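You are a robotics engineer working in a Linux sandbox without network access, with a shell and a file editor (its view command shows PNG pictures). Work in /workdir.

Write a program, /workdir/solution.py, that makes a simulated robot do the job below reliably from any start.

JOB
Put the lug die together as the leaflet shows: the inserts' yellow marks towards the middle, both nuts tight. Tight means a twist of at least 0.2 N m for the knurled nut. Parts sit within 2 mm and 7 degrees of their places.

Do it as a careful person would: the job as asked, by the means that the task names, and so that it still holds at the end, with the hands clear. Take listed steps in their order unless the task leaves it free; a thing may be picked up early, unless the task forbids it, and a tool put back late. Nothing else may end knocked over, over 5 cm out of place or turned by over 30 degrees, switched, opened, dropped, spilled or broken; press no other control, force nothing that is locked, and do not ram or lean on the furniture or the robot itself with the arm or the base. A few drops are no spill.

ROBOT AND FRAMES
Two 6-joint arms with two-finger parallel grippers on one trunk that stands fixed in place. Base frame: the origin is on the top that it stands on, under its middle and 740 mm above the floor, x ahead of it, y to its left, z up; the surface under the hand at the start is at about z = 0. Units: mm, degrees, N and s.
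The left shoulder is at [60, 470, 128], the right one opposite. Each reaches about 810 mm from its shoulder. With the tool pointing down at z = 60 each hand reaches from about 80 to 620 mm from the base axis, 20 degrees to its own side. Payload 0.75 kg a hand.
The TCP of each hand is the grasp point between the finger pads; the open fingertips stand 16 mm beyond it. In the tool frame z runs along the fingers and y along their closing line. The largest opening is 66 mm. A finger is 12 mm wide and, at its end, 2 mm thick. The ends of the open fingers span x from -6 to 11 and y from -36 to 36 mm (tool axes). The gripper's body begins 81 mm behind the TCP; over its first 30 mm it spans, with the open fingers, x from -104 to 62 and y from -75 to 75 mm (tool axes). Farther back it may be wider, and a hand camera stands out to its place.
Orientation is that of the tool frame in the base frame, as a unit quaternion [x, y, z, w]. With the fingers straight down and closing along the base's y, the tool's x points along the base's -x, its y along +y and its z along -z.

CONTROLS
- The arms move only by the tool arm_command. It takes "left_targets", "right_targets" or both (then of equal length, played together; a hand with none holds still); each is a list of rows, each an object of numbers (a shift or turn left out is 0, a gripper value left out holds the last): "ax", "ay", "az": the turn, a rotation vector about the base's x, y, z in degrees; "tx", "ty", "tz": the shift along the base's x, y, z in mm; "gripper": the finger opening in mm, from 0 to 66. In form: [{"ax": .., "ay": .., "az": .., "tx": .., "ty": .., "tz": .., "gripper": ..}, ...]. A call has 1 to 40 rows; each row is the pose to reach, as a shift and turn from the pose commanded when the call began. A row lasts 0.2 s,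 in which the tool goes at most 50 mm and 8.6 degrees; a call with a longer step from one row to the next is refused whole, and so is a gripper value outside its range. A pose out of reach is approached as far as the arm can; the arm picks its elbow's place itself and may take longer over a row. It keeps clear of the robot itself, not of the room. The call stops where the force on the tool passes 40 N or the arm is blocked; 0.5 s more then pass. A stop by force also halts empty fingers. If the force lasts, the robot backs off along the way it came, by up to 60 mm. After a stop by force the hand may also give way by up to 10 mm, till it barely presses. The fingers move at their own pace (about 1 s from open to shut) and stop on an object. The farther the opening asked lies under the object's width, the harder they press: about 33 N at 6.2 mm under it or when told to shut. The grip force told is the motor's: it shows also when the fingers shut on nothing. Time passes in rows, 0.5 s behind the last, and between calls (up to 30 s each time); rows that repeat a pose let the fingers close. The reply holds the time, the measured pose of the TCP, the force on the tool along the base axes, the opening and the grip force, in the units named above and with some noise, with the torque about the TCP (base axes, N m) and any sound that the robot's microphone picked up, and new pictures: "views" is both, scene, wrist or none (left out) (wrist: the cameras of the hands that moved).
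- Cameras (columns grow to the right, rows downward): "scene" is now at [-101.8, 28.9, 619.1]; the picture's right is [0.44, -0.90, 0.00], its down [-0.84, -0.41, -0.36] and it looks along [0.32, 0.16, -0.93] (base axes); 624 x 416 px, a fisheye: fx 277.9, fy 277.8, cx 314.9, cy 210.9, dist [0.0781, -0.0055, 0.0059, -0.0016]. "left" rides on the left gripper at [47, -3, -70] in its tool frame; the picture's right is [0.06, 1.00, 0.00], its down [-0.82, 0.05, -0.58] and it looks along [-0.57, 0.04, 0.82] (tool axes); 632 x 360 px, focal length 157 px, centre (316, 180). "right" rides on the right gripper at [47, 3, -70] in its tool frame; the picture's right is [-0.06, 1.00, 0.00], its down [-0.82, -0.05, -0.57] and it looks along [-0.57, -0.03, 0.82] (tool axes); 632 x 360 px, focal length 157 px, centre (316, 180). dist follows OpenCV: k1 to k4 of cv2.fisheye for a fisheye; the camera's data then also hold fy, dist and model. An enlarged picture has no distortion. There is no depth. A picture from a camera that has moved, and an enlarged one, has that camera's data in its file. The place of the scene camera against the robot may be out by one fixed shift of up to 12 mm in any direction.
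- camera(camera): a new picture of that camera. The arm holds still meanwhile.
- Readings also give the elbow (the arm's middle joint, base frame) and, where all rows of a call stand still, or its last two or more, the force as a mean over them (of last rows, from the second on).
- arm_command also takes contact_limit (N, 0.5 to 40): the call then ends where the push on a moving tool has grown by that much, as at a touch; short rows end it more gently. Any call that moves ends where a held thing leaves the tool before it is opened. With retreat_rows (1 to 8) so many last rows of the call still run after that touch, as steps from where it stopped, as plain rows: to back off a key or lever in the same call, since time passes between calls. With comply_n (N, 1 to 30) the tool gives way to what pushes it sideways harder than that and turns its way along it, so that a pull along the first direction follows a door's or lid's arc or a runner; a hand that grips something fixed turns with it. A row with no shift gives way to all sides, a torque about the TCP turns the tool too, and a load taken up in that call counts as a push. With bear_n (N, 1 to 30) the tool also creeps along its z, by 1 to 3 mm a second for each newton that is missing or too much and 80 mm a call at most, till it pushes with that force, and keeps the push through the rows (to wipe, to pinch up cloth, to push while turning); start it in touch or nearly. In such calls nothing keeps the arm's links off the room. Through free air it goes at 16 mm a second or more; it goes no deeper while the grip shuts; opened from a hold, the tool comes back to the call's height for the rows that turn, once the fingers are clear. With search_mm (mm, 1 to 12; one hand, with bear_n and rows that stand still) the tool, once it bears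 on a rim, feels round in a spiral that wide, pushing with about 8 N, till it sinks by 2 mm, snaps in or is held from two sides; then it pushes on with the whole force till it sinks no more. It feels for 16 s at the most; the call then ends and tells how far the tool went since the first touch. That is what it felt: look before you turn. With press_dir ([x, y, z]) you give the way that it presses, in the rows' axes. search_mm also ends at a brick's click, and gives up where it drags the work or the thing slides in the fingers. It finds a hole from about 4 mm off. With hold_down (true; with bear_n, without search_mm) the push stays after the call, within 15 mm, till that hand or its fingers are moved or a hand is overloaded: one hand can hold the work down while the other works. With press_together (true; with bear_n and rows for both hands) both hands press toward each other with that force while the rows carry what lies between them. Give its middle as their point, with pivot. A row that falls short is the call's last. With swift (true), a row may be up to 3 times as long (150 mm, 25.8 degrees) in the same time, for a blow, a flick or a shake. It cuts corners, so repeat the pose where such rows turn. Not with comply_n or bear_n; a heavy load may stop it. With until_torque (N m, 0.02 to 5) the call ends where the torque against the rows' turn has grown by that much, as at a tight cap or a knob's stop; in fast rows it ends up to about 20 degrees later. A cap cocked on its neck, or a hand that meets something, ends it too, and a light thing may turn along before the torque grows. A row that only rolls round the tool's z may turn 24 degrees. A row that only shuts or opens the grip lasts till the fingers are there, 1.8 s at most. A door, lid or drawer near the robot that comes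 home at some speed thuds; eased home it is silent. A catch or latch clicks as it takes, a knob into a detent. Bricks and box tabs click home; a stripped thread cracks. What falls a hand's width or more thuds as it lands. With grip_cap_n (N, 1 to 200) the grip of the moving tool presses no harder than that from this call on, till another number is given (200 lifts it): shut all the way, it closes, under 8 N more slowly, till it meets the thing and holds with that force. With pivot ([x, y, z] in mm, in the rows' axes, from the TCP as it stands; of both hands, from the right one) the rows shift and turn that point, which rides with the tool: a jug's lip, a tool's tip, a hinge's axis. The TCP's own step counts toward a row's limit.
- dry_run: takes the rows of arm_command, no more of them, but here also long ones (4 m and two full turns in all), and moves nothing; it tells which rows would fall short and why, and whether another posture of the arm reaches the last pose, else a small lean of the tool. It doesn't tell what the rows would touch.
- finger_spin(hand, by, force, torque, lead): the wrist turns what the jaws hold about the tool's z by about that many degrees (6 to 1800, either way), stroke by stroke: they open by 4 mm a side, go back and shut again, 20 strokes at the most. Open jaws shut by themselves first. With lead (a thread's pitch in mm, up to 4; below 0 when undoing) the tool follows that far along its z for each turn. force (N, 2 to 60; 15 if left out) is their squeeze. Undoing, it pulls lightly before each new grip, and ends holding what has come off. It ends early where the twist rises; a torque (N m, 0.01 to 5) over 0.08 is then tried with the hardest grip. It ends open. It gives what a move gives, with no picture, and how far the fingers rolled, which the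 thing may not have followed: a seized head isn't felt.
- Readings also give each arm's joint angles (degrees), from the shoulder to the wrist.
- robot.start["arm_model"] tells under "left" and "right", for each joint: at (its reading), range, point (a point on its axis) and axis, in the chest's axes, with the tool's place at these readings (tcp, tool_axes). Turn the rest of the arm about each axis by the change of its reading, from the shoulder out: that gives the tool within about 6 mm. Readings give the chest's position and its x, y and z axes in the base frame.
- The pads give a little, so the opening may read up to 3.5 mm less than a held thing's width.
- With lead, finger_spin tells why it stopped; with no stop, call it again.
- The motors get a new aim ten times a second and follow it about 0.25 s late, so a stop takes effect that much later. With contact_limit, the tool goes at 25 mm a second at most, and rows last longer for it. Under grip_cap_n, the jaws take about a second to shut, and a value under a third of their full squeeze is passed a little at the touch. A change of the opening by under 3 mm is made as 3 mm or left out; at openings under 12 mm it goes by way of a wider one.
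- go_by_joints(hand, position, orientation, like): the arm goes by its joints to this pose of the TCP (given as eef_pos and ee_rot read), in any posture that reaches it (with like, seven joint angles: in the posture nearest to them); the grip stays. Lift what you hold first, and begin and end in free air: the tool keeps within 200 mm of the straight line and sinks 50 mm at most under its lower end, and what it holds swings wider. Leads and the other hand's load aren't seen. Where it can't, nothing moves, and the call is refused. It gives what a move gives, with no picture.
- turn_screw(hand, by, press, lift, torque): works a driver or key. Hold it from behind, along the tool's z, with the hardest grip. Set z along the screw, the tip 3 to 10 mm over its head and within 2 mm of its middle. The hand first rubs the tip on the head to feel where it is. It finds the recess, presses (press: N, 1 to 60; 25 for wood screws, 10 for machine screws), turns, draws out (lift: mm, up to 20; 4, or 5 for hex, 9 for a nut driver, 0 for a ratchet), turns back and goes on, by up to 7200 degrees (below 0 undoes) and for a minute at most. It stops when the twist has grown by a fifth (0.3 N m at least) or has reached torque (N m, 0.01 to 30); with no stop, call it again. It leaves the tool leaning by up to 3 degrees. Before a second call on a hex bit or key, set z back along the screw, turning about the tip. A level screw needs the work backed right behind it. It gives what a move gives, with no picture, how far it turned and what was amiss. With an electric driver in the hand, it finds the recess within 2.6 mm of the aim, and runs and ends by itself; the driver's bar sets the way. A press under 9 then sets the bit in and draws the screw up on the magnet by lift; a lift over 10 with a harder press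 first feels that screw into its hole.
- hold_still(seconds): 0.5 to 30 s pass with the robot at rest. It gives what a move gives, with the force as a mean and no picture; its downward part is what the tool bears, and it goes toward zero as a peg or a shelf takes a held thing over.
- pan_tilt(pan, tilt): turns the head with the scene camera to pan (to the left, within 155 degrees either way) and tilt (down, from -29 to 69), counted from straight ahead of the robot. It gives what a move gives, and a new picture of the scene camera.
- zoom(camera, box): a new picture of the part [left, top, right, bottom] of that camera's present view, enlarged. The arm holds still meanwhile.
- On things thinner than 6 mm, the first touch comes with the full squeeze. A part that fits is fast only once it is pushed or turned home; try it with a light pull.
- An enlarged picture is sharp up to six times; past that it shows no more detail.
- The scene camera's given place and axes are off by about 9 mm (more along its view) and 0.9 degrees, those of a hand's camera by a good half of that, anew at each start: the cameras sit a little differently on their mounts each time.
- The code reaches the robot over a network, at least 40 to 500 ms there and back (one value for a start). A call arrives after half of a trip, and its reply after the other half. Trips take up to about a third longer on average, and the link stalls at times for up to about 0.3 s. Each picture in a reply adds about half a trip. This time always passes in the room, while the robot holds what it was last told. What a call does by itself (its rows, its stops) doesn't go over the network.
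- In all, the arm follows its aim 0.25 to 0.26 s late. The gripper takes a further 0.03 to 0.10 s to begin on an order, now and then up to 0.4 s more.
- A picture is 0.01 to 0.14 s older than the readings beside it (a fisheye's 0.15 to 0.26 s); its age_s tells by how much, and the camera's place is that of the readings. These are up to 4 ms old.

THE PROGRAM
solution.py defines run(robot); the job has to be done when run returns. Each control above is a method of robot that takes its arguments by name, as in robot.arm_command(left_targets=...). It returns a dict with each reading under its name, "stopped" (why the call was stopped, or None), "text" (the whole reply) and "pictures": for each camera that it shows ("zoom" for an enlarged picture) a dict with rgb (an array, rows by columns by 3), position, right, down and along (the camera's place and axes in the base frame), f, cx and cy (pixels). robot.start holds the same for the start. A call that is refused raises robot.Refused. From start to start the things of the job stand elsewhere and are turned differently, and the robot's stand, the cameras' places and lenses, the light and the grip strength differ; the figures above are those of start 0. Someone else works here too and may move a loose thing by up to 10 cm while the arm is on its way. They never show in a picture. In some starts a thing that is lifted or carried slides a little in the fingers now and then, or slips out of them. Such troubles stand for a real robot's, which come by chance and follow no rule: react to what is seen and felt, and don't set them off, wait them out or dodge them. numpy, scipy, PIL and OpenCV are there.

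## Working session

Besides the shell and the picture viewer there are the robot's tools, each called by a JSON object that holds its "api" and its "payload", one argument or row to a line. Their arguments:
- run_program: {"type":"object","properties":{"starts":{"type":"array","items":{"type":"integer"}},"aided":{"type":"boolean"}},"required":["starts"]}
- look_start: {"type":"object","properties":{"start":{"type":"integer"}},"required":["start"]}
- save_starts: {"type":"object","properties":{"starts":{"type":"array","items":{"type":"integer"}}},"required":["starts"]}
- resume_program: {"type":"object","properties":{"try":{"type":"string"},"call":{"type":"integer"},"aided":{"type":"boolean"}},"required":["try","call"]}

Start 0 reads:
time_s: 0.0
left_eef_pos: [395.8, 469.7, 204.0]
left_ee_rot: [0.0, 1.0, 0.001, -0.005]
left_wrist_force: [0.7, 0.1, 0.9]
left_torque: [-0.02, 0.01, 0.01]
left_finger_gap: 65.9
left_gripper_force: 0.0
left_joint angles: [0.1, -3.9, 0.0, 99.1, -0.1, 85.4, 0.1]
left_elbow: [99.1, 470.1, 431.1]
right_eef_pos: [277.6, -346.9, 335.1]
right_ee_rot: [-0.001, 1.0, -0.002, -0.003]
right_wrist_force: [0.1, 0.2, -1.0]
right_torque: [0.0, 0.03, 0.04]
right_finger_gap: 65.9
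right_gripper_force: 0.0
right_joint angles: [29.4, -16.9, 0.0, 87.0, 0.1, 110.4, 29.2]
right_elbow: [33.9, -485.1, 432.1]
chest position: [-0.1, -0.2, 127.9]
chest axes: [[1.0, -0.0002, 0.0], [0.0002, 1.0, 0.0], [0.0, 0.0, 1.0]]
head pan, tilt: [26.4, 68.8]
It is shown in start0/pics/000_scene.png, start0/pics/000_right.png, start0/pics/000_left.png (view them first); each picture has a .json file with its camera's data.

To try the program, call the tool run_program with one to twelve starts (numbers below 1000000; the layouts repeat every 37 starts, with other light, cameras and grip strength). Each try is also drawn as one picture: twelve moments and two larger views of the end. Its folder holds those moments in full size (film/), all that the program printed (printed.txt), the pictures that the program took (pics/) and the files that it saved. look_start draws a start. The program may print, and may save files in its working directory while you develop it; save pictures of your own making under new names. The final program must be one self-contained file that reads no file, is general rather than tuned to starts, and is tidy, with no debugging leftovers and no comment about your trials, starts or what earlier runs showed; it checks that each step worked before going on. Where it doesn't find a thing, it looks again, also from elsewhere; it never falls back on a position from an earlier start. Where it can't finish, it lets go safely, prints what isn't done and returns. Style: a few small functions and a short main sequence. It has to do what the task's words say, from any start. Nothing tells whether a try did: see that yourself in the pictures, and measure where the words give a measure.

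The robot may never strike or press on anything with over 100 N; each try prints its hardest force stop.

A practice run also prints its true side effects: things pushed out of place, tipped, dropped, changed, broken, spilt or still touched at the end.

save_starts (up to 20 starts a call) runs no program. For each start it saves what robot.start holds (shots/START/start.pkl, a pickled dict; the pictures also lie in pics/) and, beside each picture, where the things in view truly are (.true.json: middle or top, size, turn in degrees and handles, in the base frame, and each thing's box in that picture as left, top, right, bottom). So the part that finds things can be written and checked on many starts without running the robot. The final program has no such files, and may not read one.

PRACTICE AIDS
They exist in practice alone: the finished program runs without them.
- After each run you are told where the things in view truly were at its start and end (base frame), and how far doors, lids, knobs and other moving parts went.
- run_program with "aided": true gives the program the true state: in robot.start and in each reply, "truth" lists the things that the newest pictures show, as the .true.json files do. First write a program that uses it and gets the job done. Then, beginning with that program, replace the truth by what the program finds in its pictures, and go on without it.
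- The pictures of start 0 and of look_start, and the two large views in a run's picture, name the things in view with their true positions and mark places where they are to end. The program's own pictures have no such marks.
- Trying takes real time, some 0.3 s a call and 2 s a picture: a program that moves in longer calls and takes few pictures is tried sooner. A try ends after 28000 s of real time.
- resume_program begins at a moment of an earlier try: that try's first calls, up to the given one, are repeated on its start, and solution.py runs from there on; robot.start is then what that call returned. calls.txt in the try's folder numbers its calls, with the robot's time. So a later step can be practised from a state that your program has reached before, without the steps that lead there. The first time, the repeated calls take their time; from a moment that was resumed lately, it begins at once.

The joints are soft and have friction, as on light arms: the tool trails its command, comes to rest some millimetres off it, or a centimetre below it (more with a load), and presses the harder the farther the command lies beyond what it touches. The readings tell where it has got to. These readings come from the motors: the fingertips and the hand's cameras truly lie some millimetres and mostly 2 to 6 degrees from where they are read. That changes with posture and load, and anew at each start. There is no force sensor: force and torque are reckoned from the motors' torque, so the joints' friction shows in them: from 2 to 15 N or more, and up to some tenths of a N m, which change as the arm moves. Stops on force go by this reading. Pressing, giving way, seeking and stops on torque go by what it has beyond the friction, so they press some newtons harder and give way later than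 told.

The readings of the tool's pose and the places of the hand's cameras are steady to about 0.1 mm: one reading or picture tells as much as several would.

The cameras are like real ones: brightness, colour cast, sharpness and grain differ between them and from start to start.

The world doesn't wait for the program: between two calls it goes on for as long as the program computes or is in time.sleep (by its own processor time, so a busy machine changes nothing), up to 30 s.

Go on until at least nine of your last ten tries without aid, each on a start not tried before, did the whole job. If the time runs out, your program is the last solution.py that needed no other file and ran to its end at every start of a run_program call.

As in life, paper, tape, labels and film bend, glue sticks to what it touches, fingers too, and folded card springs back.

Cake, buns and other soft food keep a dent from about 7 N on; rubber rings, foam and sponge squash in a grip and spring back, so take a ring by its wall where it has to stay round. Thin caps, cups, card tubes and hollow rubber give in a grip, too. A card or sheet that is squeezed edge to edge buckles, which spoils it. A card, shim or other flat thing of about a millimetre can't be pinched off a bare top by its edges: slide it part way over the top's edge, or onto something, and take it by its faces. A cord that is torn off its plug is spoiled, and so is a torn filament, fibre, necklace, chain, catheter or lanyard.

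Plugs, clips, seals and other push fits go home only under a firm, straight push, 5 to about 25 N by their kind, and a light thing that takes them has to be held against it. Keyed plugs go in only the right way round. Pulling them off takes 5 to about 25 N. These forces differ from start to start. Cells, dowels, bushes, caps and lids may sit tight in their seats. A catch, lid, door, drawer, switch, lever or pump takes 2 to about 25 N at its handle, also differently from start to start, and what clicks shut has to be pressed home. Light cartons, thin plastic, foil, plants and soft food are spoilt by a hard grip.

```bash
cd /workdir; ls -laR . | head -50; cat start0/pics/*.json; nproc; free -g; python3 -c "import cv2, scipy, numpy; print(cv2.__version__, scipy.__version__, numpy.__version__)"
```

```text
.:
total 16
drwxr-xr-x  4 agent agent 4096 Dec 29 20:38 .
drwxr-xr-x 22 root  root  4096 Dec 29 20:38 ..
drwxr-xr-x  2 agent agent 4096 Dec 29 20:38 pics
drwxr-xr-x  3 agent agent 4096 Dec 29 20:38 start0

./pics:
total 8
drwxr-xr-x 2 agent agent 4096 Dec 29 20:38 .
drwxr-xr-x 4 agent agent 4096 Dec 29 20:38 ..

./start0:
total 12
drwxr-xr-x 3 agent agent 4096 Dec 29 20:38 .
drwxr-xr-x 4 agent agent 4096 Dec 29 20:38 ..
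drwxr-xr-x 2 agent agent 4096 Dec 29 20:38 pics

./start0/pics:
total 920
drwxr-xr-x 2 agent agent   4096 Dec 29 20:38 .
drwxr-xr-x 3 agent agent   4096 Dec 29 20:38 ..
-rw-r--r-- 1 agent agent    195 Jan  1  1970 000_left.json
-rw-r--r-- 1 agent agent 294050 Jan  1  1970 000_left.png
-rw-r--r-- 1 agent agent    196 Jan  1  1970 000_right.json
-rw-r--r-- 1 agent agent 294877 Jan  1  1970 000_right.png
-rw-r--r-- 1 agent agent    270 Jan  1  1970 000_scene.json
-rw-r--r-- 1 agent agent 328596 Jan  1  1970 000_scene.png
{"position": [349.2, 467.2, 274.1], "right": [-0.0598, 0.9982, 0.0036], "down": [0.8235, 0.0472, 0.5654], "along": [0.5643, 0.0367, -0.8248], "f": 156.9, "cx": 316.0, "cy": 180.0, "age_s": 0.019}{"position": [230.9, -343.6, 404.3], "right": [0.0579, 0.9984, -0.003], "down": [0.8219, -0.0459, 0.5677], "along": [0.5666, -0.0353, -0.8232], "f": 156.9, "cx": 316.0, "cy": 180.0, "age_s": 0.04}{"position": [-101.8, 28.9, 619.1], "right": [0.4441, -0.896, 0.0], "down": [-0.8351, -0.4139, -0.3624], "along": [0.3247, 0.1609, -0.932], "f": 277.9, "cx": 314.9, "cy": 210.9, "fy": 277.8, "dist": [0.0781, -0.0055, 0.0059, -0.0016], "model": "fisheye", "age_s": 0.222}2
               total        used        free      shared  buff/cache   available
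Mem:               3           0           3           0           0           3
Swap:              0           0           0
4.12.0 1.16.1 2.3.5
```

View /workdir/start0/pics/000_scene.png

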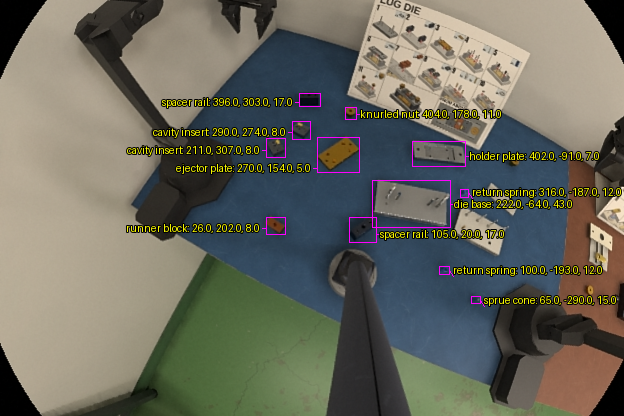

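View /workdir/start0/pics/000_right.png

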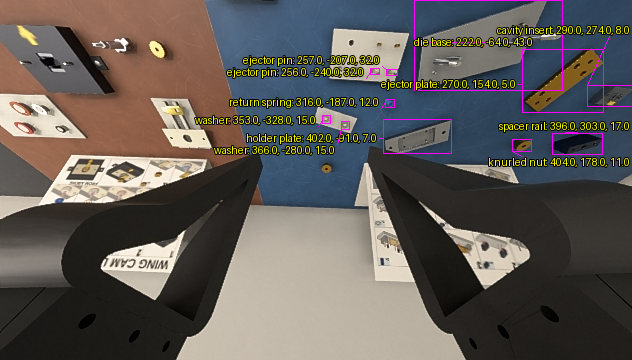

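View /workdir/start0/pics/000_left.png

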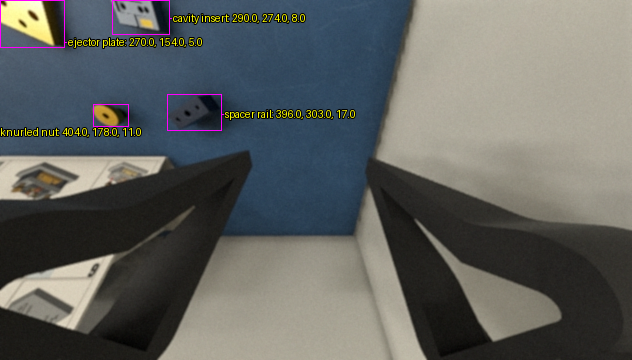

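{"api": "save_starts", "payload": {
  "starts": [0,1,2,3,4,5,6,7,8,9,10,11,12,13,14,15,16,17,18,19]
}}

```text
shots/0: start.pkl, pics/000_scene.true.json, pics/000_right.true.json, pics/000_left.true.json
shots/1: start.pkl, pics/000_scene.true.json, pics/000_right.true.json, pics/000_left.true.json
shots/2: start.pkl, pics/000_scene.true.json, pics/000_right.true.json, pics/000_left.true.json
shots/3: start.pkl, pics/000_scene.true.json, pics/000_right.true.json, pics/000_left.true.json
shots/4: start.pkl, pics/000_scene.true.json, pics/000_right.true.json, pics/000_left.true.json
shots/5: start.pkl, pics/000_scene.true.json, pics/000_right.true.json, pics/000_left.true.json
shots/6: start.pkl, pics/000_scene.true.json, pics/000_right.true.json, pics/000_left.true.json
shots/7: start.pkl, pics/000_scene.true.json, pics/000_right.true.json, pics/000_left.true.json
shots/8: start.pkl, pics/000_scene.true.json, pics/000_right.true.json, pics/000_left.true.json
shots/9: start.pkl, pics/000_scene.true.json, pics/000_right.true.json, pics/000_left.true.json
shots/10: start.pkl, pics/000_scene.true.json, pics/000_right.true.json, pics/000_left.true.json
shots/11: start.pkl, pics/000_scene.true.json, pics/000_right.true.json, pics/000_left.true.json
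shots/12: start.pkl, pics/000_scene.true.json, pics/000_right.true.json, pics/000_left.true.json
shots/13: start.pkl, pics/000_scene.true.json, pics/000_right.true.json, pics/000_left.true.json
shots/14: start.pkl, pics/000_scene.true.json, pics/000_right.true.json, pics/000_left.true.json
shots/15: start.pkl, pics/000_scene.true.json, pics/000_right.true.json, pics/000_left.true.json
shots/16: start.pkl, pics/000_scene.true.json, pics/000_right.true.json, pics/000_left.true.json
shots/17: start.pkl, pics/000_scene.true.json, pics/000_right.true.json, pics/000_left.true.json
shots/18: start.pkl, pics/000_scene.true.json, pics/000_right.true.json, pics/000_left.true.json
shots/19: start.pkl, pics/000_scene.true.json, pics/000_right.true.json, pics/000_left.true.json
```

```bash
cd /workdir; cat > solution.py <<'EOF'
def run(robot):
    print({k: v for k, v in robot.start.items() if k not in ('pictures',)})
    for box in ([345,0,535,150],[355,0,445,60],[430,10,530,80],[350,45,440,110],[420,60,520,150],[365,170,460,235],[440,140,540,270],[255,85,370,180],[255,200,385,250], [420,250,500,320]):
        r = robot.zoom(camera='scene', box=box)
        print(r['text'])
        z=r['pictures']['zoom']; print({k:(v if k!='rgb' else v.shape) for k,v in z.items()})
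EOF
```

```text
(no output)
```

{"api": "run_program", "payload": {
  "starts": [0],
  "aided": true
}}

```text
start 0: the program ran to its end; ended at 6 s after 10 calls; force stops 0; side effects: none; picture: runs/002_start0/film.png
truly, at the start (base frame, mm): die base middle [222.0, -64.0, 43.0], turned 106.0 degrees; spacer rail middle [396.0, 303.0, 17.0], turned 27.0 degrees; spacer rail middle [105.0, 20.0, 17.0], turned -118.0 degrees; ejector plate middle [270.0, 154.0, 5.0], turned 155.0 degrees; ejector pin middle [257.0, -207.0, 32.0], turned -92.0 degrees; ejector pin middle [256.0, -240.0, 32.0], turned -92.0 degrees; return spring middle [100.0, -193.0, 12.0], turned -45.0 degrees; return spring middle [316.0, -187.0, 12.0], turned 5.0 degrees; holder plate middle [402.0, -91.0, 7.0], turned 112.0 degrees; runner block middle [26.0, 202.0, 8.0], turned 173.0 degrees; cavity insert middle [211.0, 307.0, 8.0], turned -34.0 degrees; cavity insert middle [290.0, 274.0, 8.0], turned -6.0 degrees; sprue cone middle [65.0, -290.0, 15.0], turned -135.0 degrees; washer middle [366.0, -280.0, 15.0], turned -105.0 degrees; washer middle [353.0, -328.0, 15.0], turned -105.0 degrees; knurled nut middle [404.0, 178.0, 11.0], turned 163.0 degrees
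truly, at the end (base frame, mm): die base middle [222.0, -64.0, 43.0], turned 106.0 degrees; spacer rail middle [396.0, 303.0, 17.0], turned 27.0 degrees; spacer rail middle [105.0, 20.0, 17.0], turned -118.0 degrees; ejector plate middle [270.0, 154.0, 5.0], turned 155.0 degrees; ejector pin middle [257.0, -207.0, 32.0], turned -92.0 degrees; ejector pin middle [256.0, -240.0, 32.0], turned -92.0 degrees; return spring middle [100.0, -193.0, 12.0], turned -45.0 degrees; return spring middle [316.0, -187.0, 12.0], turned 5.0 degrees; holder plate middle [402.0, -91.0, 7.0], turned 112.0 degrees; runner block middle [26.0, 202.0, 8.0], turned 173.0 degrees; cavity insert middle [211.0, 307.0, 8.0], turned -34.0 degrees; cavity insert middle [290.0, 274.0, 8.0], turned -6.0 degrees; sprue cone middle [65.0, -290.0, 15.0], turned -135.0 degrees; washer middle [366.0, -280.0, 15.0], turned -105.0 degrees; washer middle [353.0, -328.0, 15.0], turned -105.0 degrees; knurled nut middle [404.0, 178.0, 11.0], turned 163.0 degrees
, 'cx': -225.9, 'cy': 1425.5, 'age_s': 0.229, 'rgb': (624, 624, 3)}
3.50 times; it has an f, cx and cy of its own
{'position': array([-101.8,   28.8,  619.1]), 'right': array([ 0.4443, -0.8959,  0.    ]), 'down': array([-0.835 , -0.4141, -0.3624]), 'along': array([ 0.3246,  0.161 , -0.932 ]), 'f': 973.3, 'cx': -449.4, 'cy': 1068.7, 'age_s': 0.222, 'rgb': (624, 624, 3)}
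5.67 times; it has an f, cx and cy of its own
{'position': array([-101.8,   28.8,  619.1]), 'right': array([ 0.4443, -0.8959,  0.    ]), 'down': array([-0.835 , -0.4141, -0.3624]), 'along': array([ 0.3246,  0.161 , -0.932 ]), 'f': 1576.4, 'cx': -207.3, 'cy': 1160.5, 'age_s': 0.212, 'rgb': (624, 624, 3)}
4.08 times; it has an f, cx and cy of its own
{'position': array([-101.8,   28.8,  619.1]), 'right': array([ 0.4443, -0.8959,  0.    ]), 'down': array([-0.835 , -0.4141, -0.3624]), 'along': array([ 0.3246,  0.161 , -0.932 ]), 'f': 1134.6, 'cx': -451.3, 'cy': 838.3, 'age_s': 0.215, 'rgb': (624, 624, 3)}
5.86 times; it has an f, cx and cy of its own
{'position': array([-101.8,   28.8,  619.1]), 'right': array([ 0.4443, -0.8959,  0.    ]), 'down': array([-0.835 , -0.4141, -0.3624]), 'along': array([ 0.3246,  0.161 , -0.932 ]), 'f': 1627.9, 'cx': -296.2, 'cy': 365.6, 'age_s': 0.227, 'rgb': (624, 624, 3)}
3.90 times; it has an f, cx and cy of its own
{'position': array([-101.8,   28.8,  619.1]), 'right': array([ 0.4443, -0.8959,  0.    ]), 'down': array([-0.835 , -0.4141, -0.3624]), 'along': array([ 0.3246,  0.161 , -0.932 ]), 'f': 1083.5, 'cx': -487.0, 'cy': 341.1, 'age_s': 0.233, 'rgb': (624, 624, 3)}
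5.08 times; it has an f, cx and cy of its own
{'position': array([-101.8,   28.8,  619.1]), 'right': array([ 0.4443, -0.8959,  0.    ]), 'down': array([-0.835 , -0.4141, -0.3624]), 'along': array([ 0.3246,  0.161 , -0.932 ]), 'f': 1410.8, 'cx': 325.1, 'cy': 732.6, 'age_s': 0.216, 'rgb': (624, 624, 3)}
4.71 times; it has an f, cx and cy of its own
{'position': array([-101.8,   28.8,  619.1]), 'right': array([ 0.4443, -0.8959,  0.    ]), 'down': array([-0.835 , -0.4141, -0.3624]), 'along': array([ 0.3246,  0.161 , -0.932 ]), 'f': 1307.7, 'cx': 286.7, 'cy': 243.8, 'age_s': 0.222, 'rgb': (624, 624, 3)}
5.69 times; it has an f, cx and cy of its own
{'position': array([-101.8,   28.8,  619.1]), 'right': array([ 0.4443, -0.8959,  0.    ]), 'down': array([-0.835 , -0.4141, -0.3624]), 'along': array([ 0.3246,  0.161 , -0.932 ]), 'f': 1580.0, 'cx': -623.5, 'cy': -172.0, 'age_s': 0.225, 'rgb': (624, 624, 3)}
```

```bash
cd /workdir; ls -R runs | head -60; head -c 6000 runs/002_start0/printed.txt; echo; cat shots/0/pics/000_scene.true.json; ls shots/0/pics
```

```text
runs:
002_start0

runs/002_start0:
calls.txt
film
film.png
pics
printed.txt
solution.py

runs/002_start0/film:
00_0s.png
01_0s.png
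02_0s.png
03_5s.png
04_5s.png
05_5s.png
06_5s.png
07_5s.png
08_5s.png
09_6s.png
10_6s.png
11_6s.png

runs/002_start0/pics:
000_left.json
000_left.png
000_right.json
000_right.png
000_scene.json
000_scene.png
001_zoom.json
001_zoom.png
002_zoom.json
002_zoom.png
003_zoom.json
003_zoom.png
004_zoom.json
004_zoom.png
005_zoom.json
005_zoom.png
006_zoom.json
006_zoom.png
007_zoom.json
007_zoom.png
008_zoom.json
008_zoom.png
009_zoom.json
009_zoom.png
011_zoom.json
011_zoom.png
{'stopped': None, 'text': 'time_s: 0.0\nleft_eef_pos: [395.8, 469.7, 204.0]\nleft_ee_rot: [0.0, 1.0, 0.001, -0.005]\nleft_wrist_force: [0.7, 0.1, 0.9]\nleft_torque: [-0.02, 0.01, 0.01]\nleft_finger_gap: 65.9\nleft_gripper_force: 0.0\nleft_joint angles: [0.1, -3.9, 0.0, 99.1, -0.1, 85.4, 0.1]\nleft_elbow: [99.1, 470.1, 431.1]\nright_eef_pos: [277.6, -346.9, 335.1]\nright_ee_rot: [-0.001, 1.0, -0.002, -0.003]\nright_wrist_force: [0.1, 0.2, -1.0]\nright_torque: [0.0, 0.03, 0.04]\nright_finger_gap: 65.9\nright_gripper_force: 0.0\nright_joint angles: [29.4, -16.9, 0.0, 87.0, 0.1, 110.4, 29.2]\nright_elbow: [33.9, -485.1, 432.1]\nchest position: [-0.1, -0.2, 127.9]\nchest axes: [[1.0, -0.0002, 0.0], [0.0002, 1.0, 0.0], [0.0, 0.0, 1.0]]\nhead pan, tilt: [26.4, 68.8]', 'time_s': 0.0, 'left_eef_pos': [395.8, 469.7, 204.0], 'left_ee_rot': [0.0, 1.0, 0.001, -0.005], 'left_wrist_force': [0.7, 0.1, 0.9], 'left_torque': [-0.02, 0.01, 0.01], 'left_finger_gap': 65.9, 'left_gripper_force': 0.0, 'left_joint angles': [0.1, -3.9, 0.0, 99.1, -0.1, 85.4, 0.1], 'left_elbow': [99.1, 470.1, 431.1], 'right_eef_pos': [277.6, -346.9, 335.1], 'right_ee_rot': [-0.001, 1.0, -0.002, -0.003], 'right_wrist_force': [0.1, 0.2, -1.0], 'right_torque': [0.0, 0.03, 0.04], 'right_finger_gap': 65.9, 'right_gripper_force': 0.0, 'right_joint angles':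 [29.4, -16.9, 0.0, 87.0, 0.1, 110.4, 29.2], 'right_elbow': [33.9, -485.1, 432.1], 'chest position': [-0.1, -0.2, 127.9], 'chest axes': [[1.0, -0.0002, 0.0], [0.0002, 1.0, 0.0], [0.0, 0.0, 1.0]], 'head pan, tilt': [26.4, 68.8], 'truth': [{'name': 'die base', 'centre': [222.0, -64.0, 43.0], 'size': [180.0, 85.0, 86.0], 'yaw': 106.0, 'tilt': 0, 'foot_top_z': [0.0, 86.0]}, {'name': 'spacer rail', 'centre': [396.0, 303.0, 17.0], 'size': [22.0, 56.0, 34.0], 'yaw': 27.0, 'tilt': 0, 'foot_top_z': [0.0, 34.0]}, {'name': 'spacer rail', 'centre': [105.0, 20.0, 17.0], 'size': [22.0, 56.0, 34.0], 'yaw': -118.0, 'tilt': 0, 'foot_top_z': [0.0, 34.0]}, {'name': 'ejector plate', 'centre': [270.0, 154.0, 5.0], 'size': [100.0, 50.0, 10.0], 'yaw': 155.0, 'tilt': 0, 'foot_top_z': [0.0, 10.0]}, {'name': 'ejector pin', 'centre': [257.0, -207.0, 32.0], 'size': [8.0, 8.0, 51.0], 'yaw': -92.0, 'tilt': 0, 'foot_top_z': [6.0, 57.0]}, {'name': 'ejector pin', 'centre': [256.0, -240.0, 32.0], 'size': [8.0, 8.0, 51.0], 'yaw': -92.0, 'tilt': 0, 'foot_top_z': [6.0, 57.0]}, {'name': 'return spring', 'centre': [100.0, -193.0, 12.0], 'size': [12.0, 12.0, 23.0], 'yaw': -45.0, 'tilt': 0, 'foot_top_z': [0.0, 23.0]}, {'name': 'return spring', 'centre': [316.0, -187.0, 12.0], 'size': [12.0, 12.0, 23.0], 'yaw': 5.0, 'tilt': 0, 'foot_top_z': [0.0, 23.0]}, {'name': 'holder plate', 'centre': [402.0, -91.0, 7.0], 'size': [150.0, 54.0, 14.0], 'yaw': 112.0, 'tilt': 0, 'foot_top_z': [0.0, 14.0]}, {'name': 'runner block', 'centre': [26.0, 202.0, 8.0], 'size': [20.0, 41.0, 16.0], 'yaw': 173.0, 'tilt': 0, 'foot_top_z': [0.0, 16.0]}, {'name': 'cavity insert', 'centre': [211.0, 307.0, 8.0], 'size': [32.0, 41.0, 16.0], 'yaw': -34.0, 'tilt': 0, 'foot_top_z': [0.0, 16.0]}, {'name': 'cavity insert', 'centre': [290.0, 274.0, 8.0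], 'size': [32.0, 41.0, 16.0], 'yaw': -6.0, 'tilt': 0, 'foot_top_z': [0.0, 16.0]}, {'name': 'sprue cone', 'centre': [65.0, -290.0, 15.0], 'size': [12.0, 12.0, 30.0], 'yaw': -135.0, 'tilt': 0, 'foot_top_z': [0.0, 30.0]}, {'name': 'washer', 'centre': [366.0, -280.0, 15.0], 'size': [18.0, 17.0, 2.0], 'yaw': -105.0, 'tilt': 0, 'foot_top_z': [14.0, 16.0]}, {'name': 'washer', 'centre': [353.0, -328.0, 15.0], 'size': [18.0, 17.0, 2.0], 'yaw': -105.0, 'tilt': 0, 'foot_top_z': [14.0, 16.0]}, {'name': 'knurled nut', 'centre': [404.0, 178.0, 11.0], 'size': [28.0, 26.0, 22.0], 'yaw': 163.0, 'tilt': 0, 'foot_top_z': [0.0, 22.0]}], 'arm_model': {'left': {'at': [0.13, -3.86, 0.0, 99.13, -0.14, 85.36, 0.14], 'range': [[-175.0, 175.0], [-104.0, 70.0], [0.0, 0.0], [2.0, 178.0], [-175.0, 175.0], [-105.0, 126.0], [-175.0, 175.0]], 'point': [[60.0, 470.0, -48.0], [60.0, 470.0, 0.0], [60.0, 470.0, 0.0], [99.2, 469.9, 303.4], [298.4, 469.5, 285.0], [397.9, 469.3, 275.8], [396.8, 469.5, 171.1]], 'axis': [[0.0, 0.0, -1.0], [0.0022, 1.0, 0.0], [0.0, 0.0, 0.0], [0.0022, 1.0, 0.0], [-0.9958, 0.0022, 0.0919], [0.0024, 1.0, 0.0024], [0.011, -0.0025, 0.9999]], 'slides': [False, False, False, False, False, False, False], 'tcp': [395.8, 469.7, 76.1], 'tool_axes': [[-0.9999, -0.0008, 0.0102], [-0.0008, 1.0, 0.0025], [-0.0102, 0.0025, -0.9999]]}, 'right': {'at': [29.41, -16.9, 0.0, 86.96, 0.09, 110.44, 29.24], 'range': [[-175.0, 175.0], [-104.0, 70.0], [0.0, 0.0], [2.0, 178.0], [-175.0, 175.0], [-105.0, 126.0], [-175.0, 175.0]], 'point': [[60.0, -470.0, -48.0], [60.0, -470.0, 0.0], [60.0, -470.0, 0.0], [33.6, -484.9, 304.4], [197.4, -392.5, 372.6], [279.3, -346.4, 406.7], [278.4, -346.7, 302.0]], 'axis': [[0.0, 0.0, 1.0], [-0.4911, 0.8711, 0.0], [0.0, 0.0, 0.0], [-0.4911, 0.8711, 0.0], [0.8188, 0.4616, 0.3412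], [-0.4916, 0.8708, 0.0015], [-0.0083, -0.003, -1.0]], 'slides': [False, False, False, False, False, False, False], 'tcp': [277.7, -347.0, 207.0], 'tool_axes': [[-1.0, -0.0027, 0.0075], [-0.0027, 1.0, -0.003], [-0.0075, -0.003, -1.0]]}}}
2.13 times; it has an f, cx and cy of its own
{'position': array([-101.8,   28.8,  619.1]), 'right': array([ 0.4443, -0.8959,  0.    ]), 'down': array([-0.835 , -0.4141, -0.3624]), 'along': array([ 0.3246,  0.161 , -0.932 ]), 'f': 591.0, 'cx': -65.1, 'cy': 707.8, 'age_s': 0.229, 'rgb': (624, 624, 3)}
5.17 times; it has an f, cx and cy of its own
{'position': array([-101.8,   28.8,  619.1]), 'right': array([ 0.4443, -0.8959,  0.    ]), 'down': array([-0.835 , -0.4141, -0.3624]), 'along': array([ 0.3246,  0.161 , -0.932 ]), 'f': 1435.5, 'cx': -225.9, 'cy': 1425.5, 'age_s': 0.229, 'rgb': (624, 624, 3)}
3.50 times; it has an f, cx and cy of its own
{'position': array([-101.8,   28.8,  619.1]), 'right': array([ 0.4443, -0.8959,  0.    ]), 'down': array([-0.835 , -0.4141, -0.3624]), 'along': array([ 0.3246,  0.161 , -0.93
{"time_s": 0.0, "things": [{"name": "die base", "centre": [222.0, -64.0, 43.0], "size": [180.0, 85.0, 86.0], "yaw": 106.0, "tilt": 0, "foot_top_z": [0.0, 86.0], "box": [372, 180, 450, 227]}, {"name": "spacer rail", "centre": [396.0, 303.0, 17.0], "size": [22.0, 56.0, 34.0], "yaw": 27.0, "tilt": 0, "foot_top_z": [0.0, 34.0], "box": [299, 93, 320, 106]}, {"name": "spacer rail", "centre": [105.0, 20.0, 17.0], "size": [22.0, 56.0, 34.0], "yaw": -118.0, "tilt": 0, "foot_top_z": [0.0, 34.0], "box": [349, 217, 376, 242]}, {"name": "ejector plate", "centre": [270.0, 154.0, 5.0], "size": [100.0, 50.0, 10.0], "yaw": 155.0, "tilt": 0, "foot_top_z": [0.0, 10.0], "box": [317, 137, 359, 172]}, {"name": "ejector pin", "centre": [257.0, -207.0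, 32.0], "size": [8.0, 8.0, 51.0], "yaw": -92.0, "tilt": 0, "foot_top_z": [6.0, 57.0]}, {"name": "ejector pin", "centre": [256.0, -240.0, 32.0], "size": [8.0, 8.0, 51.0], "yaw": -92.0, "tilt": 0, "foot_top_z": [6.0, 57.0]}, {"name": "return spring", "centre": [100.0, -193.0, 12.0], "size": [12.0, 12.0, 23.0], "yaw": -45.0, "tilt": 0, "foot_top_z": [0.0, 23.0], "box": [439, 266, 449, 274]}, {"name": "return spring", "centre": [316.0, -187.0, 12.0], "size": [12.0, 12.0, 23.0], "yaw": 5.0, "tilt": 0, "foot_top_z": [0.0, 23.0], "box": [460, 189, 468, 197]}, {"name": "holder plate", "centre": [402.0, -91.0, 7.0], "size": [150.0, 54.0, 14.0], "yaw": 112.0, "tilt": 0, "foot_top_z": [0.0, 14.0], "box": [412, 141, 465, 166]}, {"name": "runner block", "centre": [26.0, 202.0, 8.0], "size": [20.0, 41.0, 16.0], "yaw": 173.0, "tilt": 0, "foot_top_z": [0.0, 16.0], "box": [266, 217, 285, 234]}, {"name": "cavity insert", "centre": [211.0, 307.0, 8.0], "size": [32.0, 41.0, 16.0], "yaw": -34.0, "tilt": 0, "foot_top_z": [0.0, 16.0], "box": [266, 138, 285, 157]}, {"name": "cavity insert", "centre": [290.0, 274.0, 8.0], "size": [32.0, 41.0, 16.0], "yaw": -6.0, "tilt": 0, "foot_top_z": [0.0, 16.0], "box": [292, 121, 310, 139]}, {"name": "sprue cone", "centre": [65.0, -290.0, 15.0], "size": [12.0, 12.0, 30.0], "yaw": -135.0, "tilt": 0, "foot_top_z": [0.0, 30.0], "box": [471, 296, 480, 303]}, {"name": "washer", "centre": [366.0, -280.0, 15.0], "size": [18.0, 17.0, 2.0], "yaw": -105.0, "tilt": 0, "foot_top_z": [14.0, 16.0]}, {"name": "washer", "centre": [353.0, -328.0, 15.0], "size": [18.0, 17.0, 2.0], "yaw": -105.0, "tilt": 0, "foot_top_z": [14.0, 16.0]}, {"name": "knurled nut", "centre": [404.0, 178.0, 11.0], "size": [28.0, 26.0, 22.0], "yaw": 163.0, "tilt": 0, "foot_top_z": [0.0, 22.0], "box":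 [345, 107, 356, 119]}]}000_left.json
000_left.png
000_left.true.json
000_right.json
000_right.png
000_right.true.json
000_scene.json
000_scene.png
000_scene.true.json
```

View /workdir/runs/002_start0/pics/001_zoom.png

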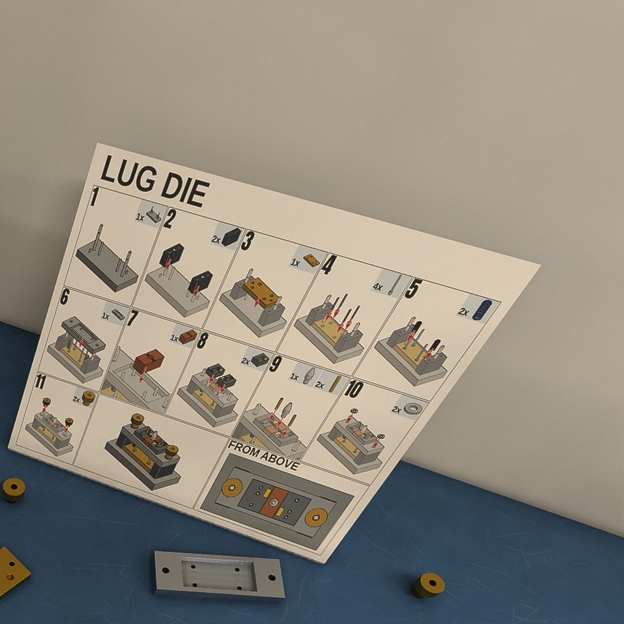

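View /workdir/runs/002_start0/film.png

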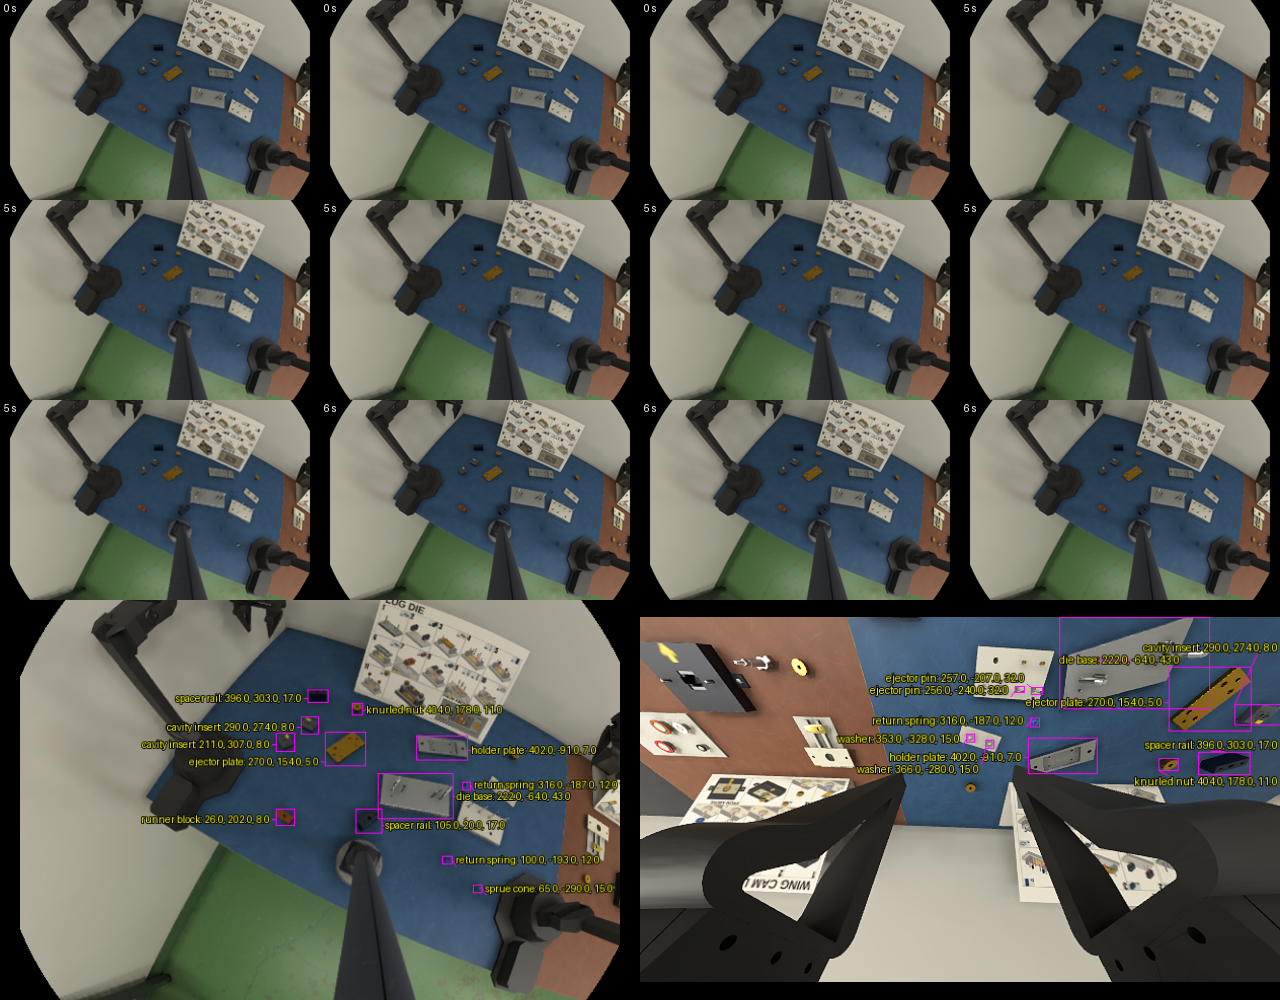

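```bash
cd /workdir; cat > mont.py <<'EOF'
import sys, cv2, numpy as np
def mont(files, out, cols=2, scale=1.0):
    ims=[cv2.imread(f) if isinstance(f,str) else f for f in files]
    ims=[cv2.resize(i,None,fx=scale,fy=scale,interpolation=cv2.INTER_AREA if scale<1 else cv2.INTER_CUBIC) for i in ims]
    h=max(i.shape[0] for i in ims); w=max(i.shape[1] for i in ims)
    rows=(len(ims)+cols-1)//cols
    M=np.zeros((rows*h,cols*w,3),np.uint8)
    for k,i in enumerate(ims):
        r,c=divmod(k,cols); M[r*h:r*h+i.shape[0],c*w:c*w+i.shape[1]]=i
    cv2.imwrite(out,M)
if __name__=='__main__':
    mont(sys.argv[4:],sys.argv[1],int(sys.argv[2]),float(sys.argv[3]))
EOF
mkdir -p v; P=runs/002_start0/pics; python3 mont.py v/a.png 2 1 $P/002_zoom.png $P/003_zoom.png $P/004_zoom.png $P/005_zoom.png;  python3 mont.py v/b.png 2 1 $P/006_zoom.png $P/007_zoom.png $P/008_zoom.png $P/009_zoom.png
```

```text
(no output)
```

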